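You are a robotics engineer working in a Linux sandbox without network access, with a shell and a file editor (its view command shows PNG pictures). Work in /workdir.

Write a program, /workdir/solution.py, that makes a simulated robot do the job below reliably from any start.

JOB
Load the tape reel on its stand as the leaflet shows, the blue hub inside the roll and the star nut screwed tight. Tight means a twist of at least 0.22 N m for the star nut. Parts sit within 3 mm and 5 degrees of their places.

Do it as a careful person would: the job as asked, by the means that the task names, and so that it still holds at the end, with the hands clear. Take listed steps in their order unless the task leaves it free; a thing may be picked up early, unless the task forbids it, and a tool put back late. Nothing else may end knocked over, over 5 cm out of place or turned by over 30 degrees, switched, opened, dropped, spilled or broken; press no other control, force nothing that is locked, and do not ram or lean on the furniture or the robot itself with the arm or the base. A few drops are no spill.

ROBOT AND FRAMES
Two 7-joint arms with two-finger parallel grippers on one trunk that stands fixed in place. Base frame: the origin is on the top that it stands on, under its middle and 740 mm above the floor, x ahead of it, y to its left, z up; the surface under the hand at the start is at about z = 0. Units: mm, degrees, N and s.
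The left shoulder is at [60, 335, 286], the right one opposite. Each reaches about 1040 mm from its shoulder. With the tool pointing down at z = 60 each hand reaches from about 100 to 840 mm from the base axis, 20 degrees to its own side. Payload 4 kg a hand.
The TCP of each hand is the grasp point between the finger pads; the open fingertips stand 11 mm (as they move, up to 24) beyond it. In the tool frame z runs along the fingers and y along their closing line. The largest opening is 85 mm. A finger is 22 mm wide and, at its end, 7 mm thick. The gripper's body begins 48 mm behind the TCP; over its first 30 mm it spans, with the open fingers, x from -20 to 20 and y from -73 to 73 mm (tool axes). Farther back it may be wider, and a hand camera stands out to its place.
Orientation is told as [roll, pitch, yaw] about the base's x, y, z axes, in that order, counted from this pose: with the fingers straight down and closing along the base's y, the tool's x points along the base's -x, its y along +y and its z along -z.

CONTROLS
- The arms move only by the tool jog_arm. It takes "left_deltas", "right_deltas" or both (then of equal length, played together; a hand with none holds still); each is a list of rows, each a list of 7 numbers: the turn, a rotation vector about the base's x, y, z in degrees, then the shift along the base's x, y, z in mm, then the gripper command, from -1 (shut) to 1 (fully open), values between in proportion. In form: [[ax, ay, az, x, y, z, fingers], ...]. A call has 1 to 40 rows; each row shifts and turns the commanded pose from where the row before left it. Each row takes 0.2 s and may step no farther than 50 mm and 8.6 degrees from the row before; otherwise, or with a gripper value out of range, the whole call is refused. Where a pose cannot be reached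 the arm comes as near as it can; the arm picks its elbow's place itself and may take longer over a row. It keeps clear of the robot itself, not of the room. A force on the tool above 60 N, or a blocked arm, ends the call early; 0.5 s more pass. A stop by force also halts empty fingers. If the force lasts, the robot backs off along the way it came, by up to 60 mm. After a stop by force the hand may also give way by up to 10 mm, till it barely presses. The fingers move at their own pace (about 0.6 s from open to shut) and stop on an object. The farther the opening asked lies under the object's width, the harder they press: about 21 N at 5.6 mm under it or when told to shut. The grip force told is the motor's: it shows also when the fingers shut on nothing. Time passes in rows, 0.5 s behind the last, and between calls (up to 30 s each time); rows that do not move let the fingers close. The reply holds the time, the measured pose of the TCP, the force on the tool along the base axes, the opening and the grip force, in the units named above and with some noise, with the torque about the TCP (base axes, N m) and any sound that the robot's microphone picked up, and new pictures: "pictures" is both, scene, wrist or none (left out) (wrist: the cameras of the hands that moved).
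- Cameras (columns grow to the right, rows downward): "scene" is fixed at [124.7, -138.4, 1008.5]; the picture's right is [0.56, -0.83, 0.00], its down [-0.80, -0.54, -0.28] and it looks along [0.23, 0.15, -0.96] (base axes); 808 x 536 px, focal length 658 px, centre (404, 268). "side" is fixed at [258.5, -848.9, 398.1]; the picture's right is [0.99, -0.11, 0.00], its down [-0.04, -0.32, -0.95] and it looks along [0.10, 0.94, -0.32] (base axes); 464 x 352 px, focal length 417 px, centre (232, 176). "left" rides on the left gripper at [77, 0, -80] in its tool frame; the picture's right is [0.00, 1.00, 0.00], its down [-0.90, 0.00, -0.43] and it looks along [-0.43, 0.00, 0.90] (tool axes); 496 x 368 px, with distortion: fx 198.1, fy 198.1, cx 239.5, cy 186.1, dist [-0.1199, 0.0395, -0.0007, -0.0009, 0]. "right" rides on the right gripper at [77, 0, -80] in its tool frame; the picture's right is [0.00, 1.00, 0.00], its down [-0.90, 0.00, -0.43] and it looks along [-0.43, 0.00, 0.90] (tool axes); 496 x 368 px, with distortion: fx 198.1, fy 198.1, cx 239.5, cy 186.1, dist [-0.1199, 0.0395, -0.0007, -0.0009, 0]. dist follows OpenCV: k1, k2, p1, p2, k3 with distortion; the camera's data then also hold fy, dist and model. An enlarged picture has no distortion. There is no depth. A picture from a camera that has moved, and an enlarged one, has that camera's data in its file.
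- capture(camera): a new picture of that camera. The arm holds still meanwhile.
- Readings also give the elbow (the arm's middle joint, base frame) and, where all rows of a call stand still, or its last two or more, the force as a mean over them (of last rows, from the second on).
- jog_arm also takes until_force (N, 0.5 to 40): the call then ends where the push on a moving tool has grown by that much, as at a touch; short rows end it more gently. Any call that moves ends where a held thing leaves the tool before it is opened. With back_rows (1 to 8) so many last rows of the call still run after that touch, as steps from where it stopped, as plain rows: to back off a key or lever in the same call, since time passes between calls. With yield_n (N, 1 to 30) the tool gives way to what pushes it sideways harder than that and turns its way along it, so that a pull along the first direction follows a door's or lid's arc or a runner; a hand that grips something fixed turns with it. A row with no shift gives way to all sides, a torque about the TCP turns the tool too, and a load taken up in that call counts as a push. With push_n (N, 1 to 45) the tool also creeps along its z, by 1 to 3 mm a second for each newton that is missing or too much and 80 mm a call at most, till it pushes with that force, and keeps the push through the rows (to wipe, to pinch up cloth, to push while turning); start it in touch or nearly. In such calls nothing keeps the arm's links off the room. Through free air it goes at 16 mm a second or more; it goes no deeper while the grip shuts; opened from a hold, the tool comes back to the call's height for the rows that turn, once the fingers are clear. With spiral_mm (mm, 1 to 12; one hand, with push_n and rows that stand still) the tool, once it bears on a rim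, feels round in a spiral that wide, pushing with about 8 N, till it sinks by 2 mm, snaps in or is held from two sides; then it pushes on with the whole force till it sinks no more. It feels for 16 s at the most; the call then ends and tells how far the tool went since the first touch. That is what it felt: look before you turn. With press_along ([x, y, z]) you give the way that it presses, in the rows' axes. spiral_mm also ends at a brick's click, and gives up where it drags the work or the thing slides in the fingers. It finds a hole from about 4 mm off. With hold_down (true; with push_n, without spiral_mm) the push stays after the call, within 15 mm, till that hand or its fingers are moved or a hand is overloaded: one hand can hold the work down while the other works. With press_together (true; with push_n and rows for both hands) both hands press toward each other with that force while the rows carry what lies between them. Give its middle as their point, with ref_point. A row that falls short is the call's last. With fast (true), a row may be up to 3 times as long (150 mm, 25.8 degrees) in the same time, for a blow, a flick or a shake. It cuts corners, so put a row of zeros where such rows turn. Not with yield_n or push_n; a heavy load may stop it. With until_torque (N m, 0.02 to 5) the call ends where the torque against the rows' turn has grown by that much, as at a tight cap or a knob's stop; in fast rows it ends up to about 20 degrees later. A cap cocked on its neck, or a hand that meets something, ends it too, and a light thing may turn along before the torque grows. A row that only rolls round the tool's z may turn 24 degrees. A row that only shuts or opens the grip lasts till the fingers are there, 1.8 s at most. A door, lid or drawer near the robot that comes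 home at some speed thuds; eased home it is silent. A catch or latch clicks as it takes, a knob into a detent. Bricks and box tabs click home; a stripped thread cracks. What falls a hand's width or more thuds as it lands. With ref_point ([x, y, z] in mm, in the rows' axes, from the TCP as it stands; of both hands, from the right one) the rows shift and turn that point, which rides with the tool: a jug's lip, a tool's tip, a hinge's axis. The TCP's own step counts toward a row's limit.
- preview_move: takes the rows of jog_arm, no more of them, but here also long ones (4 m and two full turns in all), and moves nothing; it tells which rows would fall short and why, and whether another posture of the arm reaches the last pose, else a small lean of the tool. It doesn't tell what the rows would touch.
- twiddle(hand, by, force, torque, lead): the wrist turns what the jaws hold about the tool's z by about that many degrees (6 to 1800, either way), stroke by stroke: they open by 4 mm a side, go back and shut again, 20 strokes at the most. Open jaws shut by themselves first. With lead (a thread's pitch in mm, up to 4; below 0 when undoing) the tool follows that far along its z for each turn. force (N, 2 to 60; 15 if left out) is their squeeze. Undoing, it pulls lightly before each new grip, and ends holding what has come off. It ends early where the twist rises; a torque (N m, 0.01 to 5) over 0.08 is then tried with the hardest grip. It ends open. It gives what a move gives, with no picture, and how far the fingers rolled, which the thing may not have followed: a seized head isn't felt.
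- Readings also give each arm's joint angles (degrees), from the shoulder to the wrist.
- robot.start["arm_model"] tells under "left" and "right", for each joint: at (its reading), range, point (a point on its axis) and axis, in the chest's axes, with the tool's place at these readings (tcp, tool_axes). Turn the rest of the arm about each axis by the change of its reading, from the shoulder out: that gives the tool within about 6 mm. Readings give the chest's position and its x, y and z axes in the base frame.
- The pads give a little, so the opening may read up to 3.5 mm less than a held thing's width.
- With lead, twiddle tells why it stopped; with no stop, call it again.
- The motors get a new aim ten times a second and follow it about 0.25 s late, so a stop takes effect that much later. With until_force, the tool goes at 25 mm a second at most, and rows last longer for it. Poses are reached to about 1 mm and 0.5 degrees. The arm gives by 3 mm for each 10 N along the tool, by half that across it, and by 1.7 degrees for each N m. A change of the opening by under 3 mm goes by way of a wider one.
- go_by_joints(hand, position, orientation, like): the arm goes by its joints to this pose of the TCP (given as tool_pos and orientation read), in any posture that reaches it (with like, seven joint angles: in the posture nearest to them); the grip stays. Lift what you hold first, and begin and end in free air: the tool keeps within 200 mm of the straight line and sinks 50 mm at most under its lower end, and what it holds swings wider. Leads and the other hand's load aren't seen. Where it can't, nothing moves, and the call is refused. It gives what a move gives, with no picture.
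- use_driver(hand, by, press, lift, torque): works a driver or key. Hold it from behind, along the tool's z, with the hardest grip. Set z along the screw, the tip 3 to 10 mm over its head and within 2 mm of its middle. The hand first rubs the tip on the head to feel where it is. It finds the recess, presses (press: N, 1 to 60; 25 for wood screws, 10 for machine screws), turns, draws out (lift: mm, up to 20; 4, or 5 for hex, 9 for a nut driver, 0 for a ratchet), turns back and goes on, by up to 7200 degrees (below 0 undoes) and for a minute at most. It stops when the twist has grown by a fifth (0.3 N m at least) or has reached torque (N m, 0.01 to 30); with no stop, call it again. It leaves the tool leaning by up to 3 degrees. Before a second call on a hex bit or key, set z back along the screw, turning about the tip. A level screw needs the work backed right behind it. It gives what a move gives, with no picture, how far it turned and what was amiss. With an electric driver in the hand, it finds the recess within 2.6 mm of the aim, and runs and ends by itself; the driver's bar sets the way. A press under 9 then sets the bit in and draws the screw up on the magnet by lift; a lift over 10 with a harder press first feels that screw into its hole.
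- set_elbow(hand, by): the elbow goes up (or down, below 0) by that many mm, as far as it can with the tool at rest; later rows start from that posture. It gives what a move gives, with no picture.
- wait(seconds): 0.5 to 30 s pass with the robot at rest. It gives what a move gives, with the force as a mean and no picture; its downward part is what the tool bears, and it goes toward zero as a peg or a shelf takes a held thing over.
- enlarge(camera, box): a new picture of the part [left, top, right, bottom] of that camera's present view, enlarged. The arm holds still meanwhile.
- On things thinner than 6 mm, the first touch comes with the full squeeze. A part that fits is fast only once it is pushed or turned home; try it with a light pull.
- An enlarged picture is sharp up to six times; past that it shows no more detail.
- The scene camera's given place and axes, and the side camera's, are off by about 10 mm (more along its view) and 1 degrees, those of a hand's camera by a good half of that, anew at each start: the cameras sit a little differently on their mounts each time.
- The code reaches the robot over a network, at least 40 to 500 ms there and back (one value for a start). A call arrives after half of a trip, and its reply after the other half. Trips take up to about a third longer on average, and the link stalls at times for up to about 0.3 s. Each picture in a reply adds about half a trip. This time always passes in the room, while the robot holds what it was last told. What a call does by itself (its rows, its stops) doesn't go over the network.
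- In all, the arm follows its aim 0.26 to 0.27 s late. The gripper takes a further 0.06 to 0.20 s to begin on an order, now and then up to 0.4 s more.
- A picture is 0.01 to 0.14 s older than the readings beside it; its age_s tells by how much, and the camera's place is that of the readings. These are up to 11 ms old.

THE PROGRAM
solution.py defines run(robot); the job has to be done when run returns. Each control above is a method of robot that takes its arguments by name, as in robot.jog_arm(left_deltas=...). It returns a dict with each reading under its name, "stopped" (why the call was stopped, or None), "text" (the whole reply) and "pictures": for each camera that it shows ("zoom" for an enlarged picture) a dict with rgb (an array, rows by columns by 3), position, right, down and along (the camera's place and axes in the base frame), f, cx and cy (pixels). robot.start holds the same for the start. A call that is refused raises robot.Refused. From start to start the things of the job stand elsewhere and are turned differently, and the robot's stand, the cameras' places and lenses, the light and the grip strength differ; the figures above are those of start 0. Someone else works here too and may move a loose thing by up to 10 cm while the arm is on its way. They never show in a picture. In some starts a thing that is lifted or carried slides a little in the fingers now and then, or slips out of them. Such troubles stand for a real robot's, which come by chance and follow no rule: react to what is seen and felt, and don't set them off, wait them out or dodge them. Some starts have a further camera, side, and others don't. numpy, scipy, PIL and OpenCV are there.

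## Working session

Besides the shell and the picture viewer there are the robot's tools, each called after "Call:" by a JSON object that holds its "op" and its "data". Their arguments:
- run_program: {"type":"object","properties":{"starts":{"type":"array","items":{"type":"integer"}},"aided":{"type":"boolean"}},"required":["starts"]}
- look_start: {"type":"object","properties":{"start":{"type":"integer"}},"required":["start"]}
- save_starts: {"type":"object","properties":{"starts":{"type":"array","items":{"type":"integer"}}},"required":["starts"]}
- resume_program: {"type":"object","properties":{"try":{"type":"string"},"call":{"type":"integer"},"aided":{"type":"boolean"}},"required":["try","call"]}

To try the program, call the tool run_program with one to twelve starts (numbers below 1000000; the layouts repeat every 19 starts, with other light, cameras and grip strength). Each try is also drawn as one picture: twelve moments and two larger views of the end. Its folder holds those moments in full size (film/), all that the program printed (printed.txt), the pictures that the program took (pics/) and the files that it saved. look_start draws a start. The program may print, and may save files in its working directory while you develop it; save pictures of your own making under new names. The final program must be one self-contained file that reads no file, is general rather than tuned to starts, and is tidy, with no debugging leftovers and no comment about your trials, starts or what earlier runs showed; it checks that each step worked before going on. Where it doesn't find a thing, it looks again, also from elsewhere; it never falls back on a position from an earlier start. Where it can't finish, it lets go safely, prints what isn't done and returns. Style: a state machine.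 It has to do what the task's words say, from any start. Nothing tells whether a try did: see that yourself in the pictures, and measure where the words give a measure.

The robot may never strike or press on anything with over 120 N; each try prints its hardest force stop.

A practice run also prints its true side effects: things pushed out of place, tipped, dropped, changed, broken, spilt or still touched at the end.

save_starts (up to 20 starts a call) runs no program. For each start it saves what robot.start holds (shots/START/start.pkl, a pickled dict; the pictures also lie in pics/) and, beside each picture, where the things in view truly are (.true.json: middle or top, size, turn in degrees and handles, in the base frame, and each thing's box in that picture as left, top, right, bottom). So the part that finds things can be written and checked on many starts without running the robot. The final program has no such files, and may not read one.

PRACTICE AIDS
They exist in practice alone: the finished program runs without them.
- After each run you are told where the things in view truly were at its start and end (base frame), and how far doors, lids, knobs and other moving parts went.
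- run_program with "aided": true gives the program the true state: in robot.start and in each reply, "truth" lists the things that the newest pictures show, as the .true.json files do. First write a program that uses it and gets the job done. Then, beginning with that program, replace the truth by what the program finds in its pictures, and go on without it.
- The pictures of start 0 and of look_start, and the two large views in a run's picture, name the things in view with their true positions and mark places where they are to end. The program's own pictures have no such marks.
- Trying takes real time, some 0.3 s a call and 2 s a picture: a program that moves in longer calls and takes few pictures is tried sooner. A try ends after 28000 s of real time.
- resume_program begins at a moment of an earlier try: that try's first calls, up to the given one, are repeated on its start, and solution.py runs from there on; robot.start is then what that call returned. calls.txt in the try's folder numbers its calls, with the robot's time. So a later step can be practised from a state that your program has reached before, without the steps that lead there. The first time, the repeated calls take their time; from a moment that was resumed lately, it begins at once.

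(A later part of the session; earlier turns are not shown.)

Call:
{"op": "run_program", "data": {"starts": [0,1,2,3,4,5,6,7,8,9], "aided": true}}

```text
start 0: the program ran to its end; ended at 869 s after 443 calls; force stops 0; side effects: none; picture: runs/026_start0/film.png
truly, at the start (base frame, mm): cork brake ring middle [434.0, 265.0, 5.0], turned 2.0 degrees; grey flange middle [141.0, 116.0, 8.0], turned 73.0 degrees; fresh tape roll middle [445.0, 114.0, 10.0], turned 163.0 degrees; blue core hub middle [428.0, -29.0, 17.0], turned -91.0 degrees; white flange middle [331.0, -289.0, 8.0], turned -20.0 degrees; thrust collar middle [220.0, -46.0, 6.0], turned 100.0 degrees; star nut middle [485.0, -113.0, 11.0], turned -89.0 degrees; leaflet middle [658.0, -108.0, 133.0], turned -87.0 degrees
truly, at the end (base frame, mm): cork brake ring middle [332.0, -110.0, 35.0], turned 4.0 degrees; grey flange middle [332.0, -110.0, 48.0], turned 73.0 degrees; fresh tape roll middle [332.0, -110.0, 53.0], turned 163.0 degrees; blue core hub middle [332.0, -110.0, 60.0], turned -90.0 degrees; white flange middle [333.0, -110.0, 71.0], turned -20.0 degrees; thrust collar middle [332.0, -110.0, 85.0], turned 100.0 degrees; star nut middle [332.0, -110.0, 101.0], turned -144.0 degrees
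[229] carry: dropped on purpose
[269] turn_over: the left arm was stopped: stopped in row 2 (left hand): the held thing left the tool; the commanded pose is now the measured one
[300] turn_over: the left arm was stopped: stopped in row 2 (left hand): the held thing left the tool; the commanded pose is now the measured one
[329] turn_over: the left arm was stopped: stopped in row 2 (left hand): the held thing left the tool; the commanded pose is now the measured one
[443] The reel is loaded and the star nut is tight.

start 1: the program ran to its end; ended at 746 s after 379 calls; force stops 0; side effects: none; picture: runs/026_start1/film.png
truly, at the start (base frame, mm): cork brake ring middle [305.0, 64.0, 5.0], turned 22.0 degrees; grey flange middle [462.0, 529.0, 8.0], turned -108.0 degrees; fresh tape roll middle [370.0, 344.0, 10.0], turned -115.0 degrees; blue core hub middle [209.0, 383.0, 17.0], turned -179.0 degrees; white flange middle [155.0, -130.0, 8.0], turned -103.0 degrees; thrust collar middle [399.0, 52.0, 6.0], turned 32.0 degrees; star nut middle [362.0, -36.0, 11.0], turned -64.0 degrees; leaflet middle [649.0, 177.0, 133.0], turned -87.0 degrees
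truly, at the end (base frame, mm): cork brake ring middle [332.0, 190.0, 35.0], turned 21.0 degrees; grey flange middle [332.0, 190.0, 48.0], turned -109.0 degrees; fresh tape roll middle [331.0, 190.0, 53.0], turned -115.0 degrees; blue core hub middle [332.0, 190.0, 60.0], turned -174.0 degrees; white flange middle [332.0, 191.0, 71.0], turned -101.0 degrees; thrust collar middle [332.0, 190.0, 85.0], turned 33.0 degrees; star nut middle [332.0, 190.0, 101.0], turned -17.0 degrees
[42] grasp: the cork ring is no longer where it was
[208] carry: the right arm was stopped: stopped in row 10 (right hand): the held thing left the tool; the commanded pose is now the measured one
[291] carry: dropped on purpose
[379] The reel is loaded and the star nut is tight.

start 2: the program ran to its end; ended at 809 s after 371 calls; force stops 0; side effects: none; picture: runs/026_start2/film.png
truly, at the start (base frame, mm): cork brake ring middle [311.0, -79.0, 5.0], turned -166.0 degrees; grey flange middle [165.0, -100.0, 8.0], turned 161.0 degrees; fresh tape roll middle [234.0, 86.0, 10.0], turned 157.0 degrees; blue core hub middle [694.0, 108.0, 17.0], turned 117.0 degrees; white flange middle [813.0, -134.0, 8.0], turned 177.0 degrees; thrust collar middle [634.0, -31.0, 6.0], turned -51.0 degrees; star nut middle [410.0, 76.0, 11.0], turned 49.0 degrees; leaflet middle [455.0, 311.0, 133.0], turned 5.0 degrees
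truly, at the end (base frame, mm): cork brake ring middle [460.0, -18.0, 35.0], turned -165.0 degrees; grey flange middle [460.0, -18.0, 48.0], turned 161.0 degrees; fresh tape roll middle [460.0, -18.0, 53.0], turned 157.0 degrees; blue core hub middle [460.0, -18.0, 60.0], turned 117.0 degrees; white flange middle [460.0, -18.0, 71.0], turned 177.0 degrees; thrust collar middle [460.0, -18.0, 85.0], turned -49.0 degrees; star nut middle [460.0, -18.0, 101.0], turned 178.0 degrees; leaflet middle [455.0, 311.0, 133.0], turned 5.0 degrees
[254] carry: dropped on purpose
[371] The reel is loaded and the star nut is tight.

start 3: the program ran to its end; ended at 686 s after 326 calls; force stops 0; side effects: none; picture: runs/026_start3/film.png
truly, at the start (base frame, mm): cork brake ring middle [430.0, 130.0, 5.0], turned -133.0 degrees; grey flange middle [248.0, 307.0, 8.0], turned -81.0 degrees; fresh tape roll middle [448.0, 277.0, 10.0], turned -73.0 degrees; blue core hub middle [205.0, -13.0, 17.0], turned -1.0 degrees; white flange middle [296.0, -269.0, 8.0], turned -111.0 degrees; thrust collar middle [210.0, 133.0, 6.0], turned 38.0 degrees; star nut middle [469.0, -86.0, 11.0], turned 3.0 degrees; leaflet middle [659.0, 33.0, 133.0], turned -86.0 degrees
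truly, at the end (base frame, mm): cork brake ring middle [332.0, 90.0, 35.0], turned -133.0 degrees; grey flange middle [332.0, 90.0, 48.0], turned -83.0 degrees; fresh tape roll middle [332.0, 90.0, 53.0], turned -73.0 degrees; blue core hub middle [332.0, 90.0, 60.0], turned 2.0 degrees; white flange middle [332.0, 90.0, 71.0], turned -115.0 degrees; thrust collar middle [332.0, 90.0, 85.0], turned 37.0 degrees; star nut middle [332.0, 90.0, 101.0], turned -2.0 degrees
[249] carry: dropped on purpose
[326] The reel is loaded and the star nut is tight.

start 4: the program ran to its end; ended at 772 s after 382 calls; force stops 0; side effects: none; picture: runs/026_start4/film.png
truly, at the start (base frame, mm): cork brake ring middle [276.0, 242.0, 5.0], turned 146.0 degrees; grey flange middle [361.0, 387.0, 8.0], turned -94.0 degrees; fresh tape roll middle [410.0, 228.0, 10.0], turned -91.0 degrees; blue core hub middle [186.0, 89.0, 17.0], turned -152.0 degrees; white flange middle [574.0, -203.0, 8.0], turned 132.0 degrees; thrust collar middle [445.0, -49.0, 6.0], turned 104.0 degrees; star nut middle [414.0, 62.0, 11.0], turned -19.0 degrees; leaflet middle [632.0, 155.0, 133.0], turned -81.0 degrees
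truly, at the end (base frame, mm): cork brake ring middle [332.0, 90.0, 35.0], turned 144.0 degrees; grey flange middle [332.0, 90.0, 48.0], turned -95.0 degrees; fresh tape roll middle [332.0, 90.0, 53.0], turned -92.0 degrees; blue core hub middle [332.0, 90.0, 60.0], turned -152.0 degrees; white flange middle [331.0, 90.0, 71.0], turned 132.0 degrees; thrust collar middle [332.0, 90.0, 85.0], turned 104.0 degrees; star nut middle [332.0, 90.0, 101.0], turned 98.0 degrees
[42] grasp: the cork ring is no longer where it was
[255] carry: dropped on purpose
[382] The reel is loaded and the star nut is tight.

start 5: the program ran to its end; ended at 820 s after 364 calls; force stops 0; side effects: none; picture: runs/026_start5/film.png
truly, at the start (base frame, mm): cork brake ring middle [421.0, 99.0, 5.0], turned -20.0 degrees; grey flange middle [241.0, -217.0, 8.0], turned 22.0 degrees; fresh tape roll middle [312.0, 98.0, 10.0], turned -174.0 degrees; blue core hub middle [529.0, -209.0, 17.0], turned 30.0 degrees; white flange middle [756.0, 171.0, 8.0], turned 175.0 degrees; thrust collar middle [568.0, -48.0, 6.0], turned -49.0 degrees; star nut middle [596.0, 49.0, 11.0], turned -105.0 degrees; leaflet middle [408.0, 313.0, 133.0], turned -5.0 degrees
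truly, at the end (base frame, mm): cork brake ring middle [460.0, -18.0, 35.0], turned -21.0 degrees; grey flange middle [460.0, -18.0, 48.0], turned 22.0 degrees; fresh tape roll middle [460.0, -18.0, 53.0], turned -174.0 degrees; blue core hub middle [460.0, -18.0, 60.0], turned 29.0 degrees; white flange middle [459.0, -18.0, 71.0], turned 174.0 degrees; thrust collar middle [460.0, -18.0, 85.0], turned -50.0 degrees; star nut middle [460.0, -18.0, 101.0], turned 118.0 degrees; leaflet middle [408.0, 313.0, 133.0], turned -5.0 degrees
[146] carry: the blue hub is no longer between the fingers
[164] carry: the right arm was stopped: stopped in row 7 (right hand): the held thing left the tool; the commanded pose is now the measured one
[276] carry: dropped on purpose
[364] The reel is loaded and the star nut is tight.

start 6: the program ran to its end; ended at 843 s after 362 calls; force stops 0; side effects: none; picture: runs/026_start6/film.png
truly, at the start (base frame, mm): cork brake ring middle [434.0, -139.0, 5.0], turned 36.0 degrees; grey flange middle [191.0, -7.0, 8.0], turned -40.0 degrees; fresh tape roll middle [426.0, 118.0, 10.0], turned -179.0 degrees; blue core hub middle [680.0, -102.0, 17.0], turned -106.0 degrees; white flange middle [732.0, 70.0, 8.0], turned -104.0 degrees; thrust collar middle [560.0, 83.0, 6.0], turned 33.0 degrees; star nut middle [517.0, -150.0, 11.0], turned 145.0 degrees; leaflet middle [435.0, 317.0, 133.0], turned -4.0 degrees
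truly, at the end (base frame, mm): cork brake ring middle [460.0, -18.0, 35.0], turned 34.0 degrees; grey flange middle [460.0, -18.0, 48.0], turned -34.0 degrees; fresh tape roll middle [460.0, -18.0, 53.0], turned -179.0 degrees; blue core hub middle [460.0, -18.0, 60.0], turned -106.0 degrees; white flange middle [460.0, -19.0, 71.0], turned -104.0 degrees; thrust collar middle [460.0, -18.0, 85.0], turned 33.0 degrees; star nut middle [460.0, -18.0, 101.0], turned 177.0 degrees; leaflet middle [435.0, 317.0, 133.0], turned -4.0 degrees
[83] carry: the right arm was stopped: stopped in row 5 (right hand): the held thing left the tool; the commanded pose is now the measured one
[154] grasp: the blue hub is no longer where it was
[266] carry: the left arm was stopped: stopped in row 7 (left hand): the held thing left the tool; the commanded pose is now the measured one
[287] carry: the left arm was stopped: stopped in row 7 (left hand): the held thing left the tool; the commanded pose is now the measured one
[362] The reel is loaded and the star nut is tight.

start 7: the program ran to its end; ended at 918 s after 451 calls; force stops 0; side effects: none; picture: runs/026_start7/film.png
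truly, at the start (base frame, mm): cork brake ring middle [465.0, 214.0, 5.0], turned -2.0 degrees; grey flange middle [420.0, 380.0, 8.0], turned 26.0 degrees; fresh tape roll middle [447.0, -7.0, 10.0], turned 81.0 degrees; blue core hub middle [230.0, 192.0, 17.0], turned -118.0 degrees; white flange middle [307.0, -226.0, 8.0], turned 16.0 degrees; thrust collar middle [196.0, -33.0, 6.0], turned -146.0 degrees; star nut middle [211.0, 76.0, 11.0], turned -17.0 degrees; leaflet middle [654.0, 117.0, 133.0], turned -89.0 degrees
truly, at the end (base frame, mm): cork brake ring middle [332.0, 90.0, 35.0], turned -1.0 degrees; grey flange middle [332.0, 90.0, 48.0], turned 25.0 degrees; fresh tape roll middle [332.0, 90.0, 53.0], turned 81.0 degrees; blue core hub middle [332.0, 90.0, 60.0], turned -118.0 degrees; white flange middle [333.0, 90.0, 71.0], turned 15.0 degrees; thrust collar middle [332.0, 90.0, 85.0], turned -147.0 degrees; star nut middle [332.0, 90.0, 101.0], turned 177.0 degrees
[225] carry: dropped on purpose
[254] grasp: the left arm fell short of [ 74. -12.  60.]
[268] grasp: the left arm fell short of [ 74. -10.  58.]
[281] grasp: the star nut is no longer where it was
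[294] grasp: the left arm fell short of [ 74. -13.  96.]
[308] grasp: the left arm fell short of [ 76. -11.  60.]
[338] turn_over: the left arm was stopped: stopped in row 2 (left hand): the held thing left the tool; the commanded pose is now the measured one
[451] The reel is loaded and the star nut is tight.

start 8: the program ran to its end; ended at 849 s after 334 calls; force stops 0; side effects: none; picture: runs/026_start8/film.png
truly, at the start (base frame, mm): cork brake ring middle [440.0, 92.0, 5.0], turned 147.0 degrees; grey flange middle [446.0, 424.0, 8.0], turned 107.0 degrees; fresh tape roll middle [217.0, 242.0, 10.0], turned 35.0 degrees; blue core hub middle [156.0, 92.0, 17.0], turned -10.0 degrees; white flange middle [477.0, -276.0, 8.0], turned 40.0 degrees; thrust collar middle [153.0, 0.0, 6.0], turned 147.0 degrees; star nut middle [371.0, 211.0, 11.0], turned -102.0 degrees; leaflet middle [660.0, 61.0, 133.0], turned -93.0 degrees
truly, at the end (base frame, mm): cork brake ring middle [332.0, 90.0, 35.0], turned 154.0 degrees; grey flange middle [332.0, 90.0, 48.0], turned 107.0 degrees; fresh tape roll middle [332.0, 90.0, 53.0], turned 34.0 degrees; blue core hub middle [332.0, 90.0, 60.0], turned -15.0 degrees; white flange middle [332.0, 90.0, 71.0], turned 45.0 degrees; thrust collar middle [332.0, 90.0, 85.0], turned 147.0 degrees; star nut middle [332.0, 90.0, 101.0], turned -124.0 degrees
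[42] grasp: the cork ring is no longer where it was
[260] carry: dropped on purpose
[334] The reel is loaded and the star nut is tight.

start 9: the program ran to its end; ended at 721 s after 363 calls; force stops 0; side effects: none; picture: runs/026_start9/film.png
truly, at the start (base frame, mm): cork brake ring middle [185.0, 222.0, 5.0], turned 135.0 degrees; grey flange middle [271.0, 467.0, 8.0], turned -60.0 degrees; fresh tape roll middle [384.0, 297.0, 10.0], turned 94.0 degrees; blue core hub middle [400.0, 160.0, 17.0], turned -138.0 degrees; white flange middle [324.0, -286.0, 8.0], turned 34.0 degrees; thrust collar middle [377.0, -62.0, 6.0], turned -134.0 degrees; star nut middle [285.0, -12.0, 11.0], turned 147.0 degrees; leaflet middle [580.0, 67.0, 133.0], turned -89.0 degrees
truly, at the end (base frame, mm): cork brake ring middle [282.0, 140.0, 35.0], turned 134.0 degrees; grey flange middle [282.0, 140.0, 48.0], turned -64.0 degrees; fresh tape roll middle [282.0, 140.0, 53.0], turned 94.0 degrees; blue core hub middle [282.0, 140.0, 60.0], turned -137.0 degrees; white flange middle [283.0, 140.0, 71.0], turned 34.0 degrees; thrust collar middle [282.0, 140.0, 85.0], turned -134.0 degrees; star nut middle [282.0, 140.0, 101.0], turned -135.0 degrees
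[242] carry: dropped on purpose
[273] turn_over: the right arm was stopped: stopped in row 19 (right hand): the held thing left the tool; the commanded pose is now the measured one
[363] The reel is loaded and the star nut is tight.
```

```bash
cd /workdir; for s in 0 9; do echo "=== $s"; awk '/DROP at/{f=1} f' runs/026_start$s/log.txt | grep -v twiddle | cut -c1-250 | head -90; done
```

```text
=== 0
[226 384s] DROP at 68 [ 393.9  -137.91]
[229 386s] LANDED [([532.0, -133.0, 11.0], -37.0, 180)]
[229 386s] !! carry: dropped on purpose
[229 386s] == RECOVER star nut
[229 386s] LOST at [ 394.55 -140.49  110.9 ] 61.0
[234 391s] now [([532.0, -133.0, 11.0], -37.0, 180)]
[234 391s] == FIND star nut
[234 391s] plan [490.8, 'right', 180.0, 0.0]
[236 393s] plan [137.5, 'right', 240.0, 0.0]
[239 397s] found [ 531.95 -132.07    0.      0.      0.     23.2 ] 0.9 [([532.0, -133.0, 11.0], -37.0, 180)] [0.66, 0.9]
[239 397s] == GRASP star nut
[239 397s] plan [5.9, 'left', 20.4, 0.0]
[245 418s] elbow [390.8 150.1 470.8]
[246 421s]    -> [389.8 146.  470.6]
[249 425s] again [ 531.15 -132.45    0.      0.      0.     22.02] 0.99 [([532.0, -133.0, 11.0], -37.0, 180)]
[257 433s] again [ 531.2  -132.44    0.      0.      0.     22.56] 0.94 [([532.0, -133.0, 11.0], -37.0, 179)]
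[257 433s] grip [ -0.04  -0.39 -40.86   0.     0.     2.14] 22.8
[257 433s] == TURN_OVER star nut
[257 433s] tipping at [190. -30.] 39.70380291794598
[262 450s] stop stopped in row 9 (left hand): touch [189.74 -29.89  40.66] [0.  0.7 0.3] [ 0.    0.01 -0.01] 22.8
[268 458s] grip [-21.48   0.26 -37.03   0.    48.   -39.7 ] 21.9
[269 459s] stop stopped in row 2 (left hand): the held thing left the tool; the commanded pose is now the measured one [180.24 -39.19  69.06] [-0.1 -0.6  0.2] [0.03 0.02 0.01] 0.0
[269 459s] !! turn_over: the left arm was stopped: stopped in row 2 (left hand): the held thing left the tool; the commanded pose is now the measured one
[269 459s] == RECOVER star nut
[269 459s] LOST at [190.03 -30.52  28.3 ] 0.0
[274 464s] now [([196.0, -23.0, 11.0], -66.0, 180)]
[274 464s] == FIND star nut
[274 464s] plan [0.3, 'left', 120.0, 0.0]
[277 468s] found [196.47 -22.89   0.     0.     0.    -6.55] 1.0 [([196.0, -23.0, 11.0], -66.0, 180)] [0.63, 1.0]
[277 468s] == GRASP star nut
[277 468s] plan [0.0, 'left', 111.0, 0.0]
[281 476s] again [196.39 -22.6    0.     0.     0.    -6.78] 0.97 [([196.0, -23.0, 11.0], -66.0, 180)]
[287 482s] again [196.91 -21.78   0.     0.     0.    53.25] 0.99 [([197.0, -22.0, 11.0], -66.0, 179)]
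[287 482s] grip [  0.89  -0.34 -40.16   0.     0.   -57.73] 22.8
[287 482s] == TURN_OVER star nut
[287 482s] tipping at [200. -20.] 41.633304992147146
[292 491s] stop stopped in row 9 (left hand): touch [199.14 -20.49  40.26] [ 0.8 -0.2  0.8] [0.01 0.   0.  ] 22.8
[299 500s] grip [-21.94  -0.37 -36.99   0.    48.   -41.63] 21.6
[300 501s] stop stopped in row 2 (left hand): the held thing left the tool; the commanded pose is now the measured one [189.64 -28.79  63.66] [-0.1 -0.3  0.4] [0.   0.01 0.03] 0.1
[300 501s] !! turn_over: the left arm was stopped: stopped in row 2 (left hand): the held thing left the tool; the commanded pose is now the measured one
[300 501s] == RECOVER star nut
[300 501s] LOST at [199.56 -20.67  22.6 ] 0.1
[305 507s] now [([204.0, -10.0, 11.0], -163.0, 180)]
[305 507s] == FIND star nut
[305 507s] plan [1.3, 'left', 60.0, 0.0]
[308 510s] found [203.3  -10.34   0.     0.     0.    16.83] 0.97 [([204.0, -10.0, 11.0], -163.0, 180)] [0.63, 0.97]
[308 510s] == GRASP star nut
[308 510s] plan [0.6, 'left', 137.7, 0.0]
[312 519s] again [203.99 -10.02   0.     0.     0.    76.18] 0.99 [([204.0, -10.0, 11.0], -163.0, 180)]
[317 524s] again [204.14  -9.5    0.     0.     0.    77.12] 1.0 [([204.0, -10.0, 11.0], -163.0, 180)]
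[317 524s] grip [  0.06  -0.14 -40.76   0.     0.   -60.53] 22.6
[317 524s] == TURN_OVER star nut
[317 524s] tipping at [200. -10.] 42.20347853205739
[322 534s] stop stopped in row 9 (left hand): touch [199.44 -11.19  40.46] [-0.1 -0.4  0.6] [0.02 0.04 0.01] 22.6
[328 542s] grip [-21.41   0.29 -36.95   0.    48.   -42.2 ] 21.5
[329 543s] stop stopped in row 2 (left hand): the held thing left the tool; the commanded pose is now the measured one [188.74 -20.79  69.46] [ 0.9 -0.9 -0.6] [-0.02 -0.02  0.  ] 0.2
[329 543s] !! turn_over: the left arm was stopped: stopped in row 2 (left hand): the held thing left the tool; the commanded pose is now the measured one
[329 543s] == RECOVER star nut
[329 543s] LOST at [198.13 -11.8   28.78] 0.2
[334 548s] now [([199.0, 1.0, 11.0], 134.0, 180)]
[334 548s] == FIND star nut
[334 548s] plan [1.3, 'left', 60.0, 0.0]
[337 551s] found [198.33   1.48   0.     0.     0.    13.31] 0.96 [([199.0, 1.0, 11.0], 134.0, 180)] [0.63, 0.96]
[337 551s] == GRASP star nut
[337 551s] plan [0.8, 'left', 82.6, 0.0]
[341 559s] again [198.48   1.09   0.     0.     0.    13.32] 0.97 [([199.0, 1.0, 11.0], 134.0, 180)]
[346 564s] again [198.8    1.3    0.     0.     0.    13.36] 0.96 [([199.0, 1.0, 11.0], 134.0, 180)]
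[346 564s] grip [ -0.31  -0.17 -40.66   0.     0.   -69.29] 22.6
[346 564s] == TURN_OVER star nut
[346 564s] tipping at [200.   0.] 42.80287895353027
[351 573s] stop stopped in row 9 (left hand): touch [199.64   0.91  40.56] [0.1 0.3 0.5] [ 0.   -0.01  0.01] 22.6
[357 580s] grip [-22.17   0.14 -36.66   0.    48.   -42.8 ] 22.4
[360 592s] stop stopped in row 30 (left hand): touch [190.64  -8.69  24.36] [-0.6  0.1 -1. ] [-0.03 -0.02  0.01] 22.4
[361 592s] tipped [190.64  -8.69  24.36] 62.9 22.4 [([167.0, -31.0, 23.0], 152.0, 64)]
[364 599s] == FIND star nut
[364 599s] plan [1.7, 'left', 180.0, 0.0]
[366 604s] plan [1.8, 'left', 180.0, 0.0]
[369 606s] found [174.88 -25.83   0.     0.     0.    14.84] 0.99 [([175.0, -26.0, 11.0], -105.0, 0)] [0.99, 0.58]
[369 606s] == GRASP star nut
[369 606s] plan [2.2, 'left', 194.8, 0.0]
[373 614s] again [174.99 -25.32   0.     0.     0.    14.72] 1.0 [([175.0, -26.0, 11.0], -105.0, 0)]
[382 623s] again [174.57 -24.71   0.     0.     0.    14.98] 1.0 [([175.0, -25.0, 11.0], -105.0, 1)]
[382 623s] grip [   0.01   -0.07  -29.66    0.      0.   -179.86] 43.5
[382 623s] == CARRY star nut
[382 623s] via [230. -70.] [174.57 -24.71  -0.  ]
[386 630s] == THREAD star nut
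[387 630s] hold sunk [0.   0.2  0.28 0.   0.   0.  ] 0.98 [([332.0, -108.0, 122.0], -118.0, 1)] [ 331.87 -107.77  111.  ]
[387 630s]    turned [ 1.05  0.27 -0.69  0.01 -1.38  0.43] 0.97
[389 633s] at entry [0.32 0.49 4.2 ]
[390 634s] stop stopped in row 5 (left hand): touch [ 331.94 -109.39  130.96] [ 0.7  0.5 -0.3] [-0.02 -0.02 -0.01] 43.5
=== 9
[239 389s] DROP at 79 [305.84  63.59]
[242 392s] LANDED [([303.0, 33.0, 11.0], -74.0, 180)]
[242 392s] !! carry: dropped on purpose
[242 392s] == RECOVER star nut
[242 392s] LOST at [305.69  63.58 108.7 ] 60.5
[247 396s] now [([303.0, 33.0, 11.0], -74.0, 180)]
[247 396s] == FIND star nut
[247 396s] plan [194.1, 'right', 120.0, 0.0]
[250 402s] found [303.2   32.8    0.     0.     0.    44.72] 0.96 [([303.0, 33.0, 11.0], -74.0, 180)] [0.64, 0.96]
[250 402s] == GRASP star nut
[250 402s] plan [3.0, 'right', 116.4, 0.0]
[254 409s] again [304.08  32.61   0.     0.     0.   104.79] 0.99 [([303.0, 33.0, 11.0], -74.0, 180)]
[260 415s] again [304.53  32.52   0.     0.     0.   104.69] 0.94 [([304.0, 34.0, 11.0], -74.0, 179)]
[260 415s] grip [  0.73   0.3  -39.84   0.     0.   -11.69] 22.3
[260 415s] == TURN_OVER star nut
[260 415s] tipping at [280. -40.] 143.09882736844497
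[265 424s] stop stopped in row 9 (right hand): touch [280.6  -39.75  39.74] [0.8 0.6 0.4] [-0.03 -0.01 -0.04] 22.3
[271 432s] grip [ -21.38   -0.27  -36.47    0.     48.   -143.1 ] 22.2
[273 438s] stop stopped in row 19 (right hand): the held thing left the tool; the commanded pose is now the measured one [289.7  -47.55  79.64] [0.7 0.4 0.1] [ 0.02  0.   -0.04] 0.0
[273 438s] !! turn_over: the right arm was stopped: stopped in row 19 (right hand): the held thing left the tool; the commanded pose is now the measured one
[273 438s] == RECOVER star nut
[273 438s] LOST at [323.56 -72.74  82.06] 0.0
[278 443s] now [([426.0, -114.0, 11.0], -168.0, 0)]
[278 443s] == FIND star nut
[278 443s] plan [0.4, 'right', 240.0, 0.0]
[280 448s] plan [0.7, 'right', 240.0, 0.0]
[283 451s] found [ 426.16 -114.64    0.      0.      0.     10.62] 0.99 [([426.0, -114.0, 11.0], -168.0, 0)] [0.99, 0.45]
[283 451s] == GRASP star nut
[283 451s] plan [1.0, 'right', 250.6, 0.0]
[284 454s] elbow [ 289.2 -329.6  637.7]
[285 455s]    -> [ 265.3 -294.8  655.1]
[288 459s] again [ 426.73 -114.74    0.      0.      0.     11.04] 1.0 [([426.0, -114.0, 11.0], -168.0, 0)]
[293 465s] again [ 427.17 -114.92    0.      0.      0.     11.  ] 1.0 [([427.0, -114.0, 11.0], -168.0, 0)]
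[293 465s] grip [   0.58   -0.1   -29.54    0.      0.   -239.62] 43.7
[293 465s] == CARRY star nut
[293 465s] via [ 370. -110.] [ 427.17 -114.92    0.  ]
[297 472s] == THREAD star nut
[298 472s] hold sunk [ 0.    0.23 -0.17  0.    0.    0.  ] 0.99 [([281.0, 140.0, 120.0], -114.0, 1)] [281.   139.7  108.89]
[298 472s]    turned [ 1.18 -0.04 -1.11 -0.67 -1.7  -0.76] 1.0
[299 474s] at entry [0.32 0.19 4.09]
[300 476s] stop stopped in row 8 (right hand): touch [282.1  140.15 129.24] [ 0.  -0.7  0.2] [-0.05 -0.01 -0.02] 43.7
[300 476s] engage [-0.04  0.03 99.7 ] [ 0.  -0.7  0.2] [-0.05 -0.01 -0.02]
[301 480s] turned None [-0.02  0.05 98.9 ] [-0.9 -2.2  2.7] [-0.01  0.03  0.02] -119.9 [([282.0, 140.0, 110.0], 126.0, 0)]
[302 483s] stop stopped in row 12 (right hand): touch [283.1  139.45 128.44] [ 0.  -3.4 -1.4] [-0.09  0.    0.  ] 43.7
[302 483s] pulled [-0.02 -0.   98.9 ] [ 0.  -3.4 -1.4] [-0.09  0.    0.  ] [([282.0, 140.0, 110.0], 126.0, 0)]
[306 488s] == VERIFY star nut
[309 490s] on spindle [-0.25  0.01  6.9   0.    0.    3.27] 0.95 [([282.0, 140.0, 110.0], 126.0, 0)]
[309 490s] == SCREW star nut
[311 497s] elbow [ 265.3 -127.7  594.3]
[312 498s]    -> [ 221.6 -113.5  607.2]
[314 511s] elbow [ 238.7 -120.8  604.9]
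[315 513s]    -> [ 218.  -108.2  606. ]
[317 526s] elbow [ 240.1 -116.4  604.2]
[318 527s]    -> [ 211.8 -110.5  608.9]
[322 553s] elbow [ 248.3 -123.   599.4]
[323 554s]    -> [ 228.1 -116.1  607.2]
[325 567s] elbow [ 246.5 -126.   602.2]
[326 568s]    -> [ 223.1 -114.3  609.3]
[328 581s] elbow [ 245.4 -121.4  600.6]
[329 582s]    -> [ 222.1 -114.7  607.7]
[331 595s] elbow [ 239.4 -121.7  602.2]
[332 596s]    -> [ 212.8 -111.2  608.5]
[336 622s] elbow [ 247.6 -122.8  601.8]
[337 623s]    -> [ 231.  -117.5  606.3]
[339 636s] elbow [ 245.4 -120.3  602.4]
[340 637s]    -> [ 222.9 -115.4  604.5]
[342 650s] elbow [ 244.4 -123.4  601.3]
[343 651s]    -> [ 226.7 -110.1  606.7]
[345 664s] elbow [ 240.3 -120.9  602.7]
[346 665s]    -> [ 216.6 -105.8  609.3]
[348 678s] elbow [ 238.7 -119.6  605.2]
[349 679s]    -> [ 211.1 -109.3  608.5]
[354 708s] twist [ 0.   -0.02 -0.08] stopped in row 3 (right hand): the torque grew by the amount asked; the commanded pose is now the measured one 43.4 286.0
[358 713s] == VERIFY star nut
[360 714s] verify [-0.26 -0.1   0.    0.    0.   43.66] 0.99 [([282.0, 140.0, 101.0], -135.0, 0)]
[360 714s] == FINISH star nut
[363 721s] !! The reel is loaded and the star nut is tight.
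```

```bash
cd /workdir; for s in 7; do echo "=== $s"; awk '/DROP at/{f=1} f' runs/026_start$s/log.txt | grep -v twiddle | cut -c1-330 | head -90; done; for s in 1 2 3 4 5 8; do echo "=== $s"; awk '/DROP at/{f=1} f' runs/026_start$s/log.txt | grep "LANDED\|tipp\|==" | cut -c1-200 | head -14; done
```

```text
=== 7
[222 380s] DROP at 82 [261.4   48.84]
[225 383s] LANDED [([75.0, -12.0, 11.0], -115.0, 180)]
[225 383s] !! carry: dropped on purpose
[225 383s] == RECOVER star nut
[225 383s] LOST at [261.31  48.58 109.2 ] 59.9
[230 387s] now [([75.0, -12.0, 11.0], -115.0, 180)]
[230 387s] == FIND star nut
[230 387s] plan [296.2, 'left', 60.0, 0.0]
[239 406s] found [285.34  42.74  65.95  69.75 -13.75  11.73] 0.59 [([75.0, -12.0, 11.0], -115.0, 180)] [0.56, 0.59]
[240 406s] found [332.46  85.28  85.95   6.88 -58.07 -17.3 ] 0.53 [([75.0, -12.0, 11.0], -115.0, 180)] [0.53, 0.48]
[241 406s] found [302.63  49.03  33.68  26.61 -48.19  44.83] 0.61 [([75.0, -12.0, 11.0], -115.0, 180)] [0.49, 0.61]
[244 422s] lead 1.0526260137557983 [ 87.8  -27.05]
[244 422s] plan [0.6, 'left', 120.0, 0.0]
[248 427s] found [ 74.25 -12.41   0.     0.     0.    67.36] 0.96 [([75.0, -12.0, 11.0], -115.0, 180)] [0.69, 0.96]
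[248 427s] == GRASP star nut
[248 427s] plan [0.0, 'left', 92.4, 0.0]
[249 435s] elbow [193.8 194.8 660.3]
[250 437s]    -> [ 93.2 200.  683.9]
[252 440s] short [ 74.25 -12.41  60.1 ] time_s: 440.5
left_tool_pos: [75.1, -13.2, 73.6]
left_orientation: [0.0, -0.1, 92.1]
left_contact_force: [0.1, 0.4, 0.1]
left_ft_torque: [-0.02, 0.0, 0.01]
left_finger_gap: 39.5
left_grip_force: 0.1
left_joint angles: [81.4, 27.8, -7.8, 123.9, 7.6, 28.8, -7.1]
left_elbow: [95.0, 137.5, 656.0]
left hand out of reach, approached as far as the arm can: row 9 (row 9: the arm would meet the robot's body; short by 3.0 mm and 0.0 degrees)
right_tool_pos: [255.2, -320.3, 389.7]
right_orientation: [0.1, 0.0, -176.2]
right_contact_force: [0.1, 0.3, -0.2]
right_ft_torque: [-0.01, 0.0, 0.01]
right_finger_gap: 84.9
right_grip_force: 0.0
right_joint angles: [5.0, -16.4, 1.6, 104.7, 0.5, 91.8, 0.4]
right_elbow: [-58.3, -346.4, 688.7]
left joints allow a turn about the tool's z of: [0.0, 0.0]
chest position: [0.2, 0.1, 285.7]
chest axes: [[1.0, 0.0, 0.0], [0.0, 1.0, 0.0], [0.0, 0.0, 1.0]]
[254 442s] short [ 74.25 -12.41  60.1 ] time_s: 442.2
left_tool_pos: [75.1, -13.3, 73.8]
left_orientation: [0.0, 0.0, 92.1]
left_contact_force: [-0.7, 0.5, -0.6]
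left_ft_torque: [0.01, 0.01, 0.02]
left_finger_gap: 39.5
left_grip_force: 0.1
left_joint angles: [81.4, 27.8, -7.8, 123.9, 7.6, 28.8, -7.1]
left_elbow: [95.0, 137.5, 656.0]
left hand out of reach, approached as far as the arm can: row 1 (row 1: the arm would meet the robot's body; short by 4.0 mm and 0.0 degrees)
right_tool_pos: [255.2, -320.3, 389.7]
right_orientation: [0.1, 0.0, -176.2]
right_contact_force: [-0.5, -0.3, -0.7]
right_ft_torque: [-0.04, 0.01, 0.03]
right_finger_gap: 84.9
right_grip_force: 0.1
right_joint angles: [5.0, -16.4, 1.6, 104.7, 0.5, 91.8, 0.4]
right_elbow: [-58.3, -346.4, 688.7]
left joints allow a turn about the tool's z of: [0.0, 0.0]
chest position: [0.2, 0.1, 285.7]
chest axes: [[1.0, 0.0, 0.0], [0.0, 1.0, 0.0], [0.0, 0.0, 1.0]]
[254 442s] !! grasp: the left arm fell short of [ 74. -12.  60.]
[254 442s] == RECOVER star nut
[259 447s] now [([75.0, -12.0, 11.0], -115.0, 180)]
[259 447s] == FIND star nut
[259 447s] plan [0.7, 'left', 120.0, 0.0]
[263 449s] found [ 74.78 -11.01  -2.45  -1.26  -0.83   8.19] 0.99 [([75.0, -12.0, 11.0], -115.0, 180)] [0.92, 0.99]
[263 449s] == GRASP star nut
[263 449s] plan [0.9, 'left', 117.5, 2.0]
[266 461s] short [ 74.18 -10.09  57.73] time_s: 461.1
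left_tool_pos: [75.3, -11.2, 72.6]
left_orientation: [0.1, 2.0, 117.3]
left_contact_force: [-0.1, 0.2, -0.5]
left_ft_torque: [-0.01, 0.03, 0.02]
left_finger_gap: 39.6
left_grip_force: 0.1
left_joint angles: [85.2, 26.7, -3.5, 126.2, 5.4, 25.3, -30.4]
left_elbow: [80.4, 141.7, 662.3]
left hand out of reach, approached as far as the arm can: row 9 (row 9: the arm would meet the robot's body; short by 5.0 mm and 0.0 degrees)
right_tool_pos: [255.2, -320.3, 389.7]
right_orientation: [0.1, 0.0, -176.2]
right_contact_force: [0.0, -0.2, -0.5]
right_ft_torque: [-0.02, -0.01, 0.01]
right_finger_gap: 84.9
right_grip_force: 0.1
right_joint angles: [5.0, -16.4, 1.6, 104.7, 0.5, 91.8, 0.4]
right_elbow: [-58.3, -346.4, 688.7]
left joints allow a turn about the tool's z of: [0.0, -100.0]
chest position: [0.2, 0.1, 285.7]
chest axes: [[1.0, 0.0, 0.0], [0.0, 1.0, 0.0], [0.0, 0.0, 1.0]]
[268 463s] short [ 74.18 -10.09  57.73] time_s: 462.8
=== 1
[291 461s] LANDED [([384.0, 81.0, 11.0], -176.0, 0)]
[291 461s] == RECOVER star nut
[296 466s] == FIND star nut
[301 473s] == GRASP star nut
[311 488s] == CARRY star nut
[313 497s] == THREAD star nut
[324 514s] == VERIFY star nut
[327 516s] == SCREW star nut
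[374 736s] == VERIFY star nut
[376 737s] == FINISH star nut
=== 2
[254 452s] LANDED [([381.0, 109.0, 11.0], 41.0, 180)]
[254 452s] == RECOVER star nut
[259 457s] == FIND star nut
[269 476s] == GRASP star nut
[278 491s] == TURN_OVER star nut
[278 491s] tipping at [200. -30.] 221.09037664938725
[293 525s] tipped [209.63 -22.02  24.7 ] 62.9 22.0 [([234.0, -2.0, 23.0], 137.0, 68)]
[296 533s] == FIND star nut
[299 537s] == GRASP star nut
[309 553s] == CARRY star nut
[313 562s] == THREAD star nut
[324 581s] == VERIFY star nut
[328 584s] == SCREW star nut
[366 799s] == VERIFY star nut
=== 3
[249 418s] LANDED [([437.0, 23.0, 11.0], -29.0, 0)]
[249 418s] == RECOVER star nut
[254 423s] == FIND star nut
[259 426s] == GRASP star nut
[268 440s] == CARRY star nut
[270 445s] == THREAD star nut
[279 461s] == VERIFY star nut
[283 464s] == SCREW star nut
[321 678s] == VERIFY star nut
[323 679s] == FINISH star nut
=== 4
[255 420s] LANDED [([506.0, 126.0, 11.0], 96.0, 180)]
[255 420s] == RECOVER star nut
[260 425s] == FIND star nut
[265 431s] == GRASP star nut
[275 450s] == TURN_OVER star nut
[275 450s] tipping at [250. -50.] 306.1234537849909
[291 485s] tipped [243.37 -40.5   25.15] 63.0 22.0 [([225.0, -14.0, 23.0], 29.0, 69)]
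[294 493s] == FIND star nut
[297 496s] == GRASP star nut
[307 511s] == CARRY star nut
[311 518s] == THREAD star nut
[322 535s] == VERIFY star nut
[325 537s] == SCREW star nut
[377 763s] == VERIFY star nut
=== 5
[276 511s] LANDED [([689.0, 110.0, 11.0], 72.0, 0)]
[276 511s] == RECOVER star nut
[281 516s] == FIND star nut
[293 544s] == GRASP star nut
[304 563s] == CARRY star nut
[308 572s] == THREAD star nut
[318 590s] == VERIFY star nut
[322 594s] == SCREW star nut
[359 810s] == VERIFY star nut
[361 812s] == FINISH star nut
=== 8
[260 552s] LANDED [([326.0, 190.0, 11.0], -53.0, 0)]
[260 552s] == RECOVER star nut
[265 559s] == FIND star nut
[268 562s] == GRASP star nut
[277 580s] == CARRY star nut
[279 587s] == THREAD star nut
[288 606s] == VERIFY star nut
[292 611s] == SCREW star nut
[329 838s] == VERIFY star nut
[331 840s] == FINISH star nut
```

```bash
cd /workdir; awk '/DROP at/{f=1} f' runs/026_start7/log.txt | grep -v "twiddle\|^left\|^right\|^chest" | cut -c1-200 | sed -n 22,100p
```

```text
[254 442s] == RECOVER star nut
[259 447s] now [([75.0, -12.0, 11.0], -115.0, 180)]
[259 447s] == FIND star nut
[259 447s] plan [0.7, 'left', 120.0, 0.0]
[263 449s] found [ 74.78 -11.01  -2.45  -1.26  -0.83   8.19] 0.99 [([75.0, -12.0, 11.0], -115.0, 180)] [0.92, 0.99]
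[263 449s] == GRASP star nut
[263 449s] plan [0.9, 'left', 117.5, 2.0]
[266 461s] short [ 74.18 -10.09  57.73] time_s: 461.1
[268 463s] short [ 74.18 -10.09  57.73] time_s: 462.8
[268 463s] !! grasp: the left arm fell short of [ 74. -10.  58.]
[268 463s] == RECOVER star nut
[273 468s] now [([75.0, -12.0, 11.0], -115.0, 180)]
[273 468s] == FIND star nut
[273 468s] plan [0.8, 'left', 60.0, 0.0]
[277 471s] found [70.17 -5.31 15.39 29.01  8.76 10.4 ] 0.81 [([75.0, -12.0, 11.0], -115.0, 180)] [0.81, 0.68]
[277 471s] == GRASP star nut
[277 471s] plan [73.0, 'left', 130.4, -28.0]
[281 486s] again [ 78.19 -11.82  11.    27.9    5.85  16.13] 0.51 [([75.0, -12.0, 11.0], -115.0, 180)]
[281 486s] !! grasp: the star nut is no longer where it was
[281 486s] == RECOVER star nut
[286 491s] now [([75.0, -12.0, 11.0], -115.0, 180)]
[286 491s] == FIND star nut
[286 491s] plan [0.8, 'left', 60.0, 0.0]
[290 494s] found [77.44 -7.17 -8.31 13.24 -5.61  6.82] 0.82 [([75.0, -12.0, 11.0], -115.0, 180)] [0.82, 0.79]
[290 494s] == GRASP star nut
[290 494s] plan [0.9, 'left', 66.8, -14.0]
[292 504s] short [ 73.73 -12.71  95.93] time_s: 504.3
[294 506s] short [ 73.73 -12.71  95.93] time_s: 506.0
[294 506s] !! grasp: the left arm fell short of [ 74. -13.  96.]
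[294 506s] == RECOVER star nut
[299 510s] now [([75.0, -12.0, 11.0], -115.0, 180)]
[299 510s] == FIND star nut
[299 510s] plan [2.2, 'left', 180.0, 0.0]
[303 515s] found [ 75.96 -11.5    0.13  -0.58  -0.11  67.51] 0.93 [([75.0, -12.0, 11.0], -115.0, 180)] [0.86, 0.93]
[303 515s] == GRASP star nut
[303 515s] plan [1.7, 'left', 37.7, 0.0]
[306 530s] short [ 75.86 -11.11  60.28] time_s: 530.4
[308 532s] short [ 75.86 -11.11  60.28] time_s: 532.1
[308 532s] !! grasp: the left arm fell short of [ 76. -11.  60.]
[308 532s] == RECOVER star nut
[313 537s] now [([75.0, -12.0, 11.0], -115.0, 180)]
[313 537s] == FIND star nut
[313 537s] plan [2.2, 'left', 180.0, 0.0]
[317 542s] found [ 75.18 -11.37  -0.74  -0.36  -0.73   8.24] 0.93 [([75.0, -12.0, 11.0], -115.0, 180)] [0.81, 0.93]
[317 542s] == GRASP star nut
[317 542s] plan [2.1, 'left', 157.5, 0.0]
[321 554s] again [ 74.85 -11.28  -1.09  -0.55  -0.24   7.99] 1.0 [([75.0, -12.0, 11.0], -115.0, 180)]
[326 560s] again [ 74.98 -11.17  -0.96   0.12   0.05   8.49] 1.0 [([75.0, -12.0, 11.0], -115.0, 180)]
[326 560s] grip [  -0.26    0.17  -40.3     0.     -0.09 -149.03] 22.8
[326 560s] == TURN_OVER star nut
[326 560s] tipping at [430. 300.] 104.90332153522505
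[331 576s] stop stopped in row 8 (left hand): touch [430.38 299.22  39.44] [ 0.   0.6 -0.6] [ 0.01  0.03 -0.02] 22.8
[337 584s] grip [ -21.82   -0.31  -36.53    0.     48.   -104.9 ] 21.6
[338 585s] stop stopped in row 2 (left hand): the held thing left the tool; the commanded pose is now the measured one [433.88 287.22  68.54] [ 0.  -0.8 -0.2] [-0.01  0.01  0.02] 0.1
[338 585s] !! turn_over: the left arm was stopped: stopped in row 2 (left hand): the held thing left the tool; the commanded pose is now the measured one
[338 585s] == RECOVER star nut
[338 585s] LOST at [430.97 299.5   27.9 ] 0.1
[343 590s] now [([432.0, 303.0, 11.0], -123.0, 180)]
[343 590s] == FIND star nut
[343 590s] plan [1.6, 'left', 240.0, 0.0]
[346 596s] found [432.23 304.17   0.     0.     0.    60.05] 0.92 [([432.0, 303.0, 11.0], -123.0, 180)] [0.69, 0.92]
[346 596s] == GRASP star nut
[346 596s] plan [0.2, 'left', 185.6, 0.0]
[347 601s] elbow [212.  244.9 667.7]
[348 602s]    -> [210.5 264.2 674.1]
[351 606s] again [432.85 303.7    0.     0.     0.    59.88] 0.99 [([432.0, 303.0, 11.0], -123.0, 180)]
[358 613s] again [432.54 303.6    0.     0.     0.    59.48] 0.98 [([432.0, 303.0, 11.0], -123.0, 180)]
[358 613s] grip [   1.02    0.09  -39.73    0.      0.   -126.09] 22.7
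[358 613s] == TURN_OVER star nut
[358 613s] tipping at [430. 300.] 104.90332153522505
[363 622s] stop stopped in row 6 (left hand): touch [430.38 298.42  39.54] [-0.8  0.3  0.2] [-0.01  0.03  0.01] 22.7
[369 630s] grip [ -21.79   -0.45  -36.42    0.     48.   -104.9 ] 22.4
[372 642s] stop stopped in row 30 (left hand): touch [432.88 287.42  24.34] [ 0.1 -0.4 -0.4] [0.01 0.02 0.01] 22.0
[373 642s] tipped [432.88 287.42  24.34] 63.0 22.0 [([442.0, 255.0, 23.0], -148.0, 67)]
[376 650s] == FIND star nut
[376 650s] plan [1.6, 'left', 240.0, 0.0]
[378 655s] plan [1.8, 'left', 240.0, 0.0]
[381 656s] found [438.68 265.9    0.     0.     0.    16.  ] 0.99 [([439.0, 265.0, 11.0], -107.0, 0)] [0.99, 0.53]
[381 656s] == GRASP star nut
```

```bash
cd /workdir; for s in 5 6; do echo "=== $s"; grep -v "twiddle\|^left\|^right\|^chest" runs/026_start$s/log.txt | grep -B7 -A8 "!! carry: the" | cut -c1-230; done
```

```text
=== 5
[134 281s] == GRASP blue hub
[134 281s] plan [0.0, 'right', 194.9, 0.0]
[138 289s] again [ 529.62 -208.06    0.      0.      0.      0.  ] 0.99 [([529.0, -209.0, 17.0], 30.0, 0)]
[144 296s] again [ 529.7  -207.32    0.      0.      0.      0.  ] 0.96 [([529.0, -208.0, 17.0], 30.0, 0)]
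[144 296s] grip [   0.03   -0.38  -46.31    0.      0.   -194.87] 28.8
[144 296s] == CARRY blue hub
[144 296s] via [ 480. -140.] [ 529.7  -207.32    0.  ]
[146 299s] !! carry: the blue hub is no longer between the fingers
[146 299s] == RECOVER blue hub
[146 299s] LOST at [ 480.4  -139.42   12.6 ] 0.1
[151 305s] now [([484.0, -145.0, 17.0], 30.0, 0)]
[151 305s] == FIND blue hub
[151 305s] plan [0.8, 'right', 234.7, 0.0]
[154 308s] found [ 483.92 -145.23    0.      0.      0.      0.  ] 0.97 [([484.0, -145.0, 17.0], 30.0, 0)] [0.97, 0.63]
[154 308s] == GRASP blue hub
[154 308s] plan [0.3, 'right', 193.9, 0.0]
[158 317s] again [ 483.96 -144.95    0.      0.      0.      0.  ] 0.99 [([484.0, -145.0, 17.0], 30.0, 0)]
[163 323s] again [ 483.96 -144.32    0.      0.      0.      0.  ] 0.89 [([483.0, -145.0, 17.0], 30.0, 0)]
[163 323s] grip [  -0.07   -0.46  -45.81    0.      0.   -193.89] 29.0
[163 323s] == CARRY blue hub
[163 323s] via [ 480. -140.] [ 483.96 -144.32    0.  ]
[164 326s] stop stopped in row 7 (right hand): the held thing left the tool; the commanded pose is now the measured one [ 484.42 -143.92  153.01] [ 0.8  0.  -0.2] [-0.01 -0.01 -0.01] 0.0
[164 326s] !! carry: the right arm was stopped: stopped in row 7 (right hand): the held thing left the tool; the commanded pose is now the measured one
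[164 326s] == RECOVER blue hub
[164 326s] LOST at [ 484.51 -143.68  107.2 ] 0.0
[169 331s] now [([482.0, -140.0, 17.0], 29.0, 0)]
[169 331s] == FIND blue hub
[169 331s] plan [0.7, 'right', 229.0, 0.0]
[172 334s] found [ 482.42 -139.94    0.      0.      0.      0.  ] 1.0 [([482.0, -140.0, 17.0], 29.0, 0)] [1.0, 0.56]
[172 334s] == GRASP blue hub
[172 334s] plan [0.8, 'right', 234.6, 0.0]
=== 6
[73 181s]    -> [ 151.6 -222.4  681.5]
[76 185s] again [191.23  -6.54   0.     0.     0.     0.  ] 0.96 [([191.0, -7.0, 8.0], -40.0, 0)]
[81 192s] again [190.89  -6.5    0.     0.     0.     0.  ] 0.91 [([190.0, -7.0, 8.0], -40.0, 0)]
[81 192s] grip [  -0.36   -0.03  -28.22    0.      0.   -248.12] 29.2
[81 192s] == CARRY grey flange
[81 192s] via [290. -20.] [190.89  -6.5    0.  ]
[83 195s] stop stopped in row 5 (right hand): the held thing left the tool; the commanded pose is now the measured one [245.92 -13.28  40.42] [-0.4 -0.1  0.1] [-0.02 -0.04  0.  ] 0.0
[83 195s] !! carry: the right arm was stopped: stopped in row 5 (right hand): the held thing left the tool; the commanded pose is now the measured one
[83 195s] == RECOVER grey flange
[83 195s] LOST at [245.98 -12.91  12.2 ] 0.0
[88 202s] now [([275.0, -21.0, 8.0], -34.0, 0)]
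[88 202s] == FIND grey flange
[88 202s] plan [0.0, 'right', 239.8, 0.0]
[91 204s] found [275.08 -21.19   0.     0.     0.     0.  ] 1.0 [([275.0, -21.0, 8.0], -34.0, 0)] [1.0]
[91 204s] == GRASP grey flange
[91 204s] plan [0.0, 'right', 235.4, 0.0]
--
[256 504s] == GRASP star nut
[256 504s] plan [0.3, 'left', 145.4, 0.0]
[260 514s] again [ 517.83 -150.02    0.      0.      0.     25.56] 1.0 [([517.0, -150.0, 11.0], 145.0, 0)]
[265 521s] again [ 517.49 -150.35    0.      0.      0.     25.76] 1.0 [([517.0, -151.0, 11.0], 145.0, 0)]
[265 521s] grip [   0.62    0.2   -30.3     0.      0.   -119.64] 42.9
[265 521s] == CARRY star nut
[266 525s] stop stopped in row 7 (left hand): the held thing left the tool; the commanded pose is now the measured one [ 518.42 -150.8   135.3 ] [-0.2  0.5  0. ] [ 0.05 -0.04 -0.01] 0.2
[266 525s] !! carry: the left arm was stopped: stopped in row 7 (left hand): the held thing left the tool; the commanded pose is now the measured one
[266 525s] == RECOVER star nut
[266 525s] LOST at [ 517.66 -150.72  105.01] 0.2
[271 531s] now [([513.0, -165.0, 11.0], 126.0, 0)]
[271 531s] == FIND star nut
[271 531s] plan [0.3, 'left', 120.0, 0.0]
[274 534s] found [ 513.65 -164.86    0.      0.      0.      6.53] 0.99 [([513.0, -165.0, 11.0], 126.0, 0)] [0.99, 0.61]
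[274 534s] == GRASP star nut
[274 534s] plan [0.1, 'left', 126.5, 0.0]
[278 542s] again [ 513.7  -164.85    0.      0.      0.      6.76] 1.0 [([513.0, -165.0, 11.0], 126.0, 0)]
[284 551s] again [ 513.6  -164.89    0.      0.      0.      6.65] 1.0 [([513.0, -165.0, 11.0], 126.0, 0)]
[284 551s] grip [   0.5     0.34  -30.6     0.      0.   -119.88] 43.1
[284 551s] == CARRY star nut
[284 551s] via [ 500. -120.] [ 513.6  -164.89   -0.  ]
[287 557s] stop stopped in row 7 (left hand): the held thing left the tool; the commanded pose is now the measured one [ 500.32 -120.3   132.  ] [-0.3  0.2  0.8] [ 0.01 -0.01 -0.01] 0.0
[287 557s] !! carry: the left arm was stopped: stopped in row 7 (left hand): the held thing left the tool; the commanded pose is now the measured one
[287 557s] == RECOVER star nut
[287 557s] LOST at [ 499.63 -120.12  101.4 ] 0.0
[292 563s] now [([498.0, -121.0, 11.0], 126.0, 0)]
[292 563s] == FIND star nut
[292 563s] plan [4.4, 'left', 120.0, 0.0]
[295 564s] found [ 499.22 -120.36    0.      0.      0.      6.27] 0.99 [([498.0, -121.0, 11.0], 126.0, 0)] [0.99, 0.59]
[295 564s] == GRASP star nut
[295 564s] plan [4.2, 'left', 126.3, 0.0]
```

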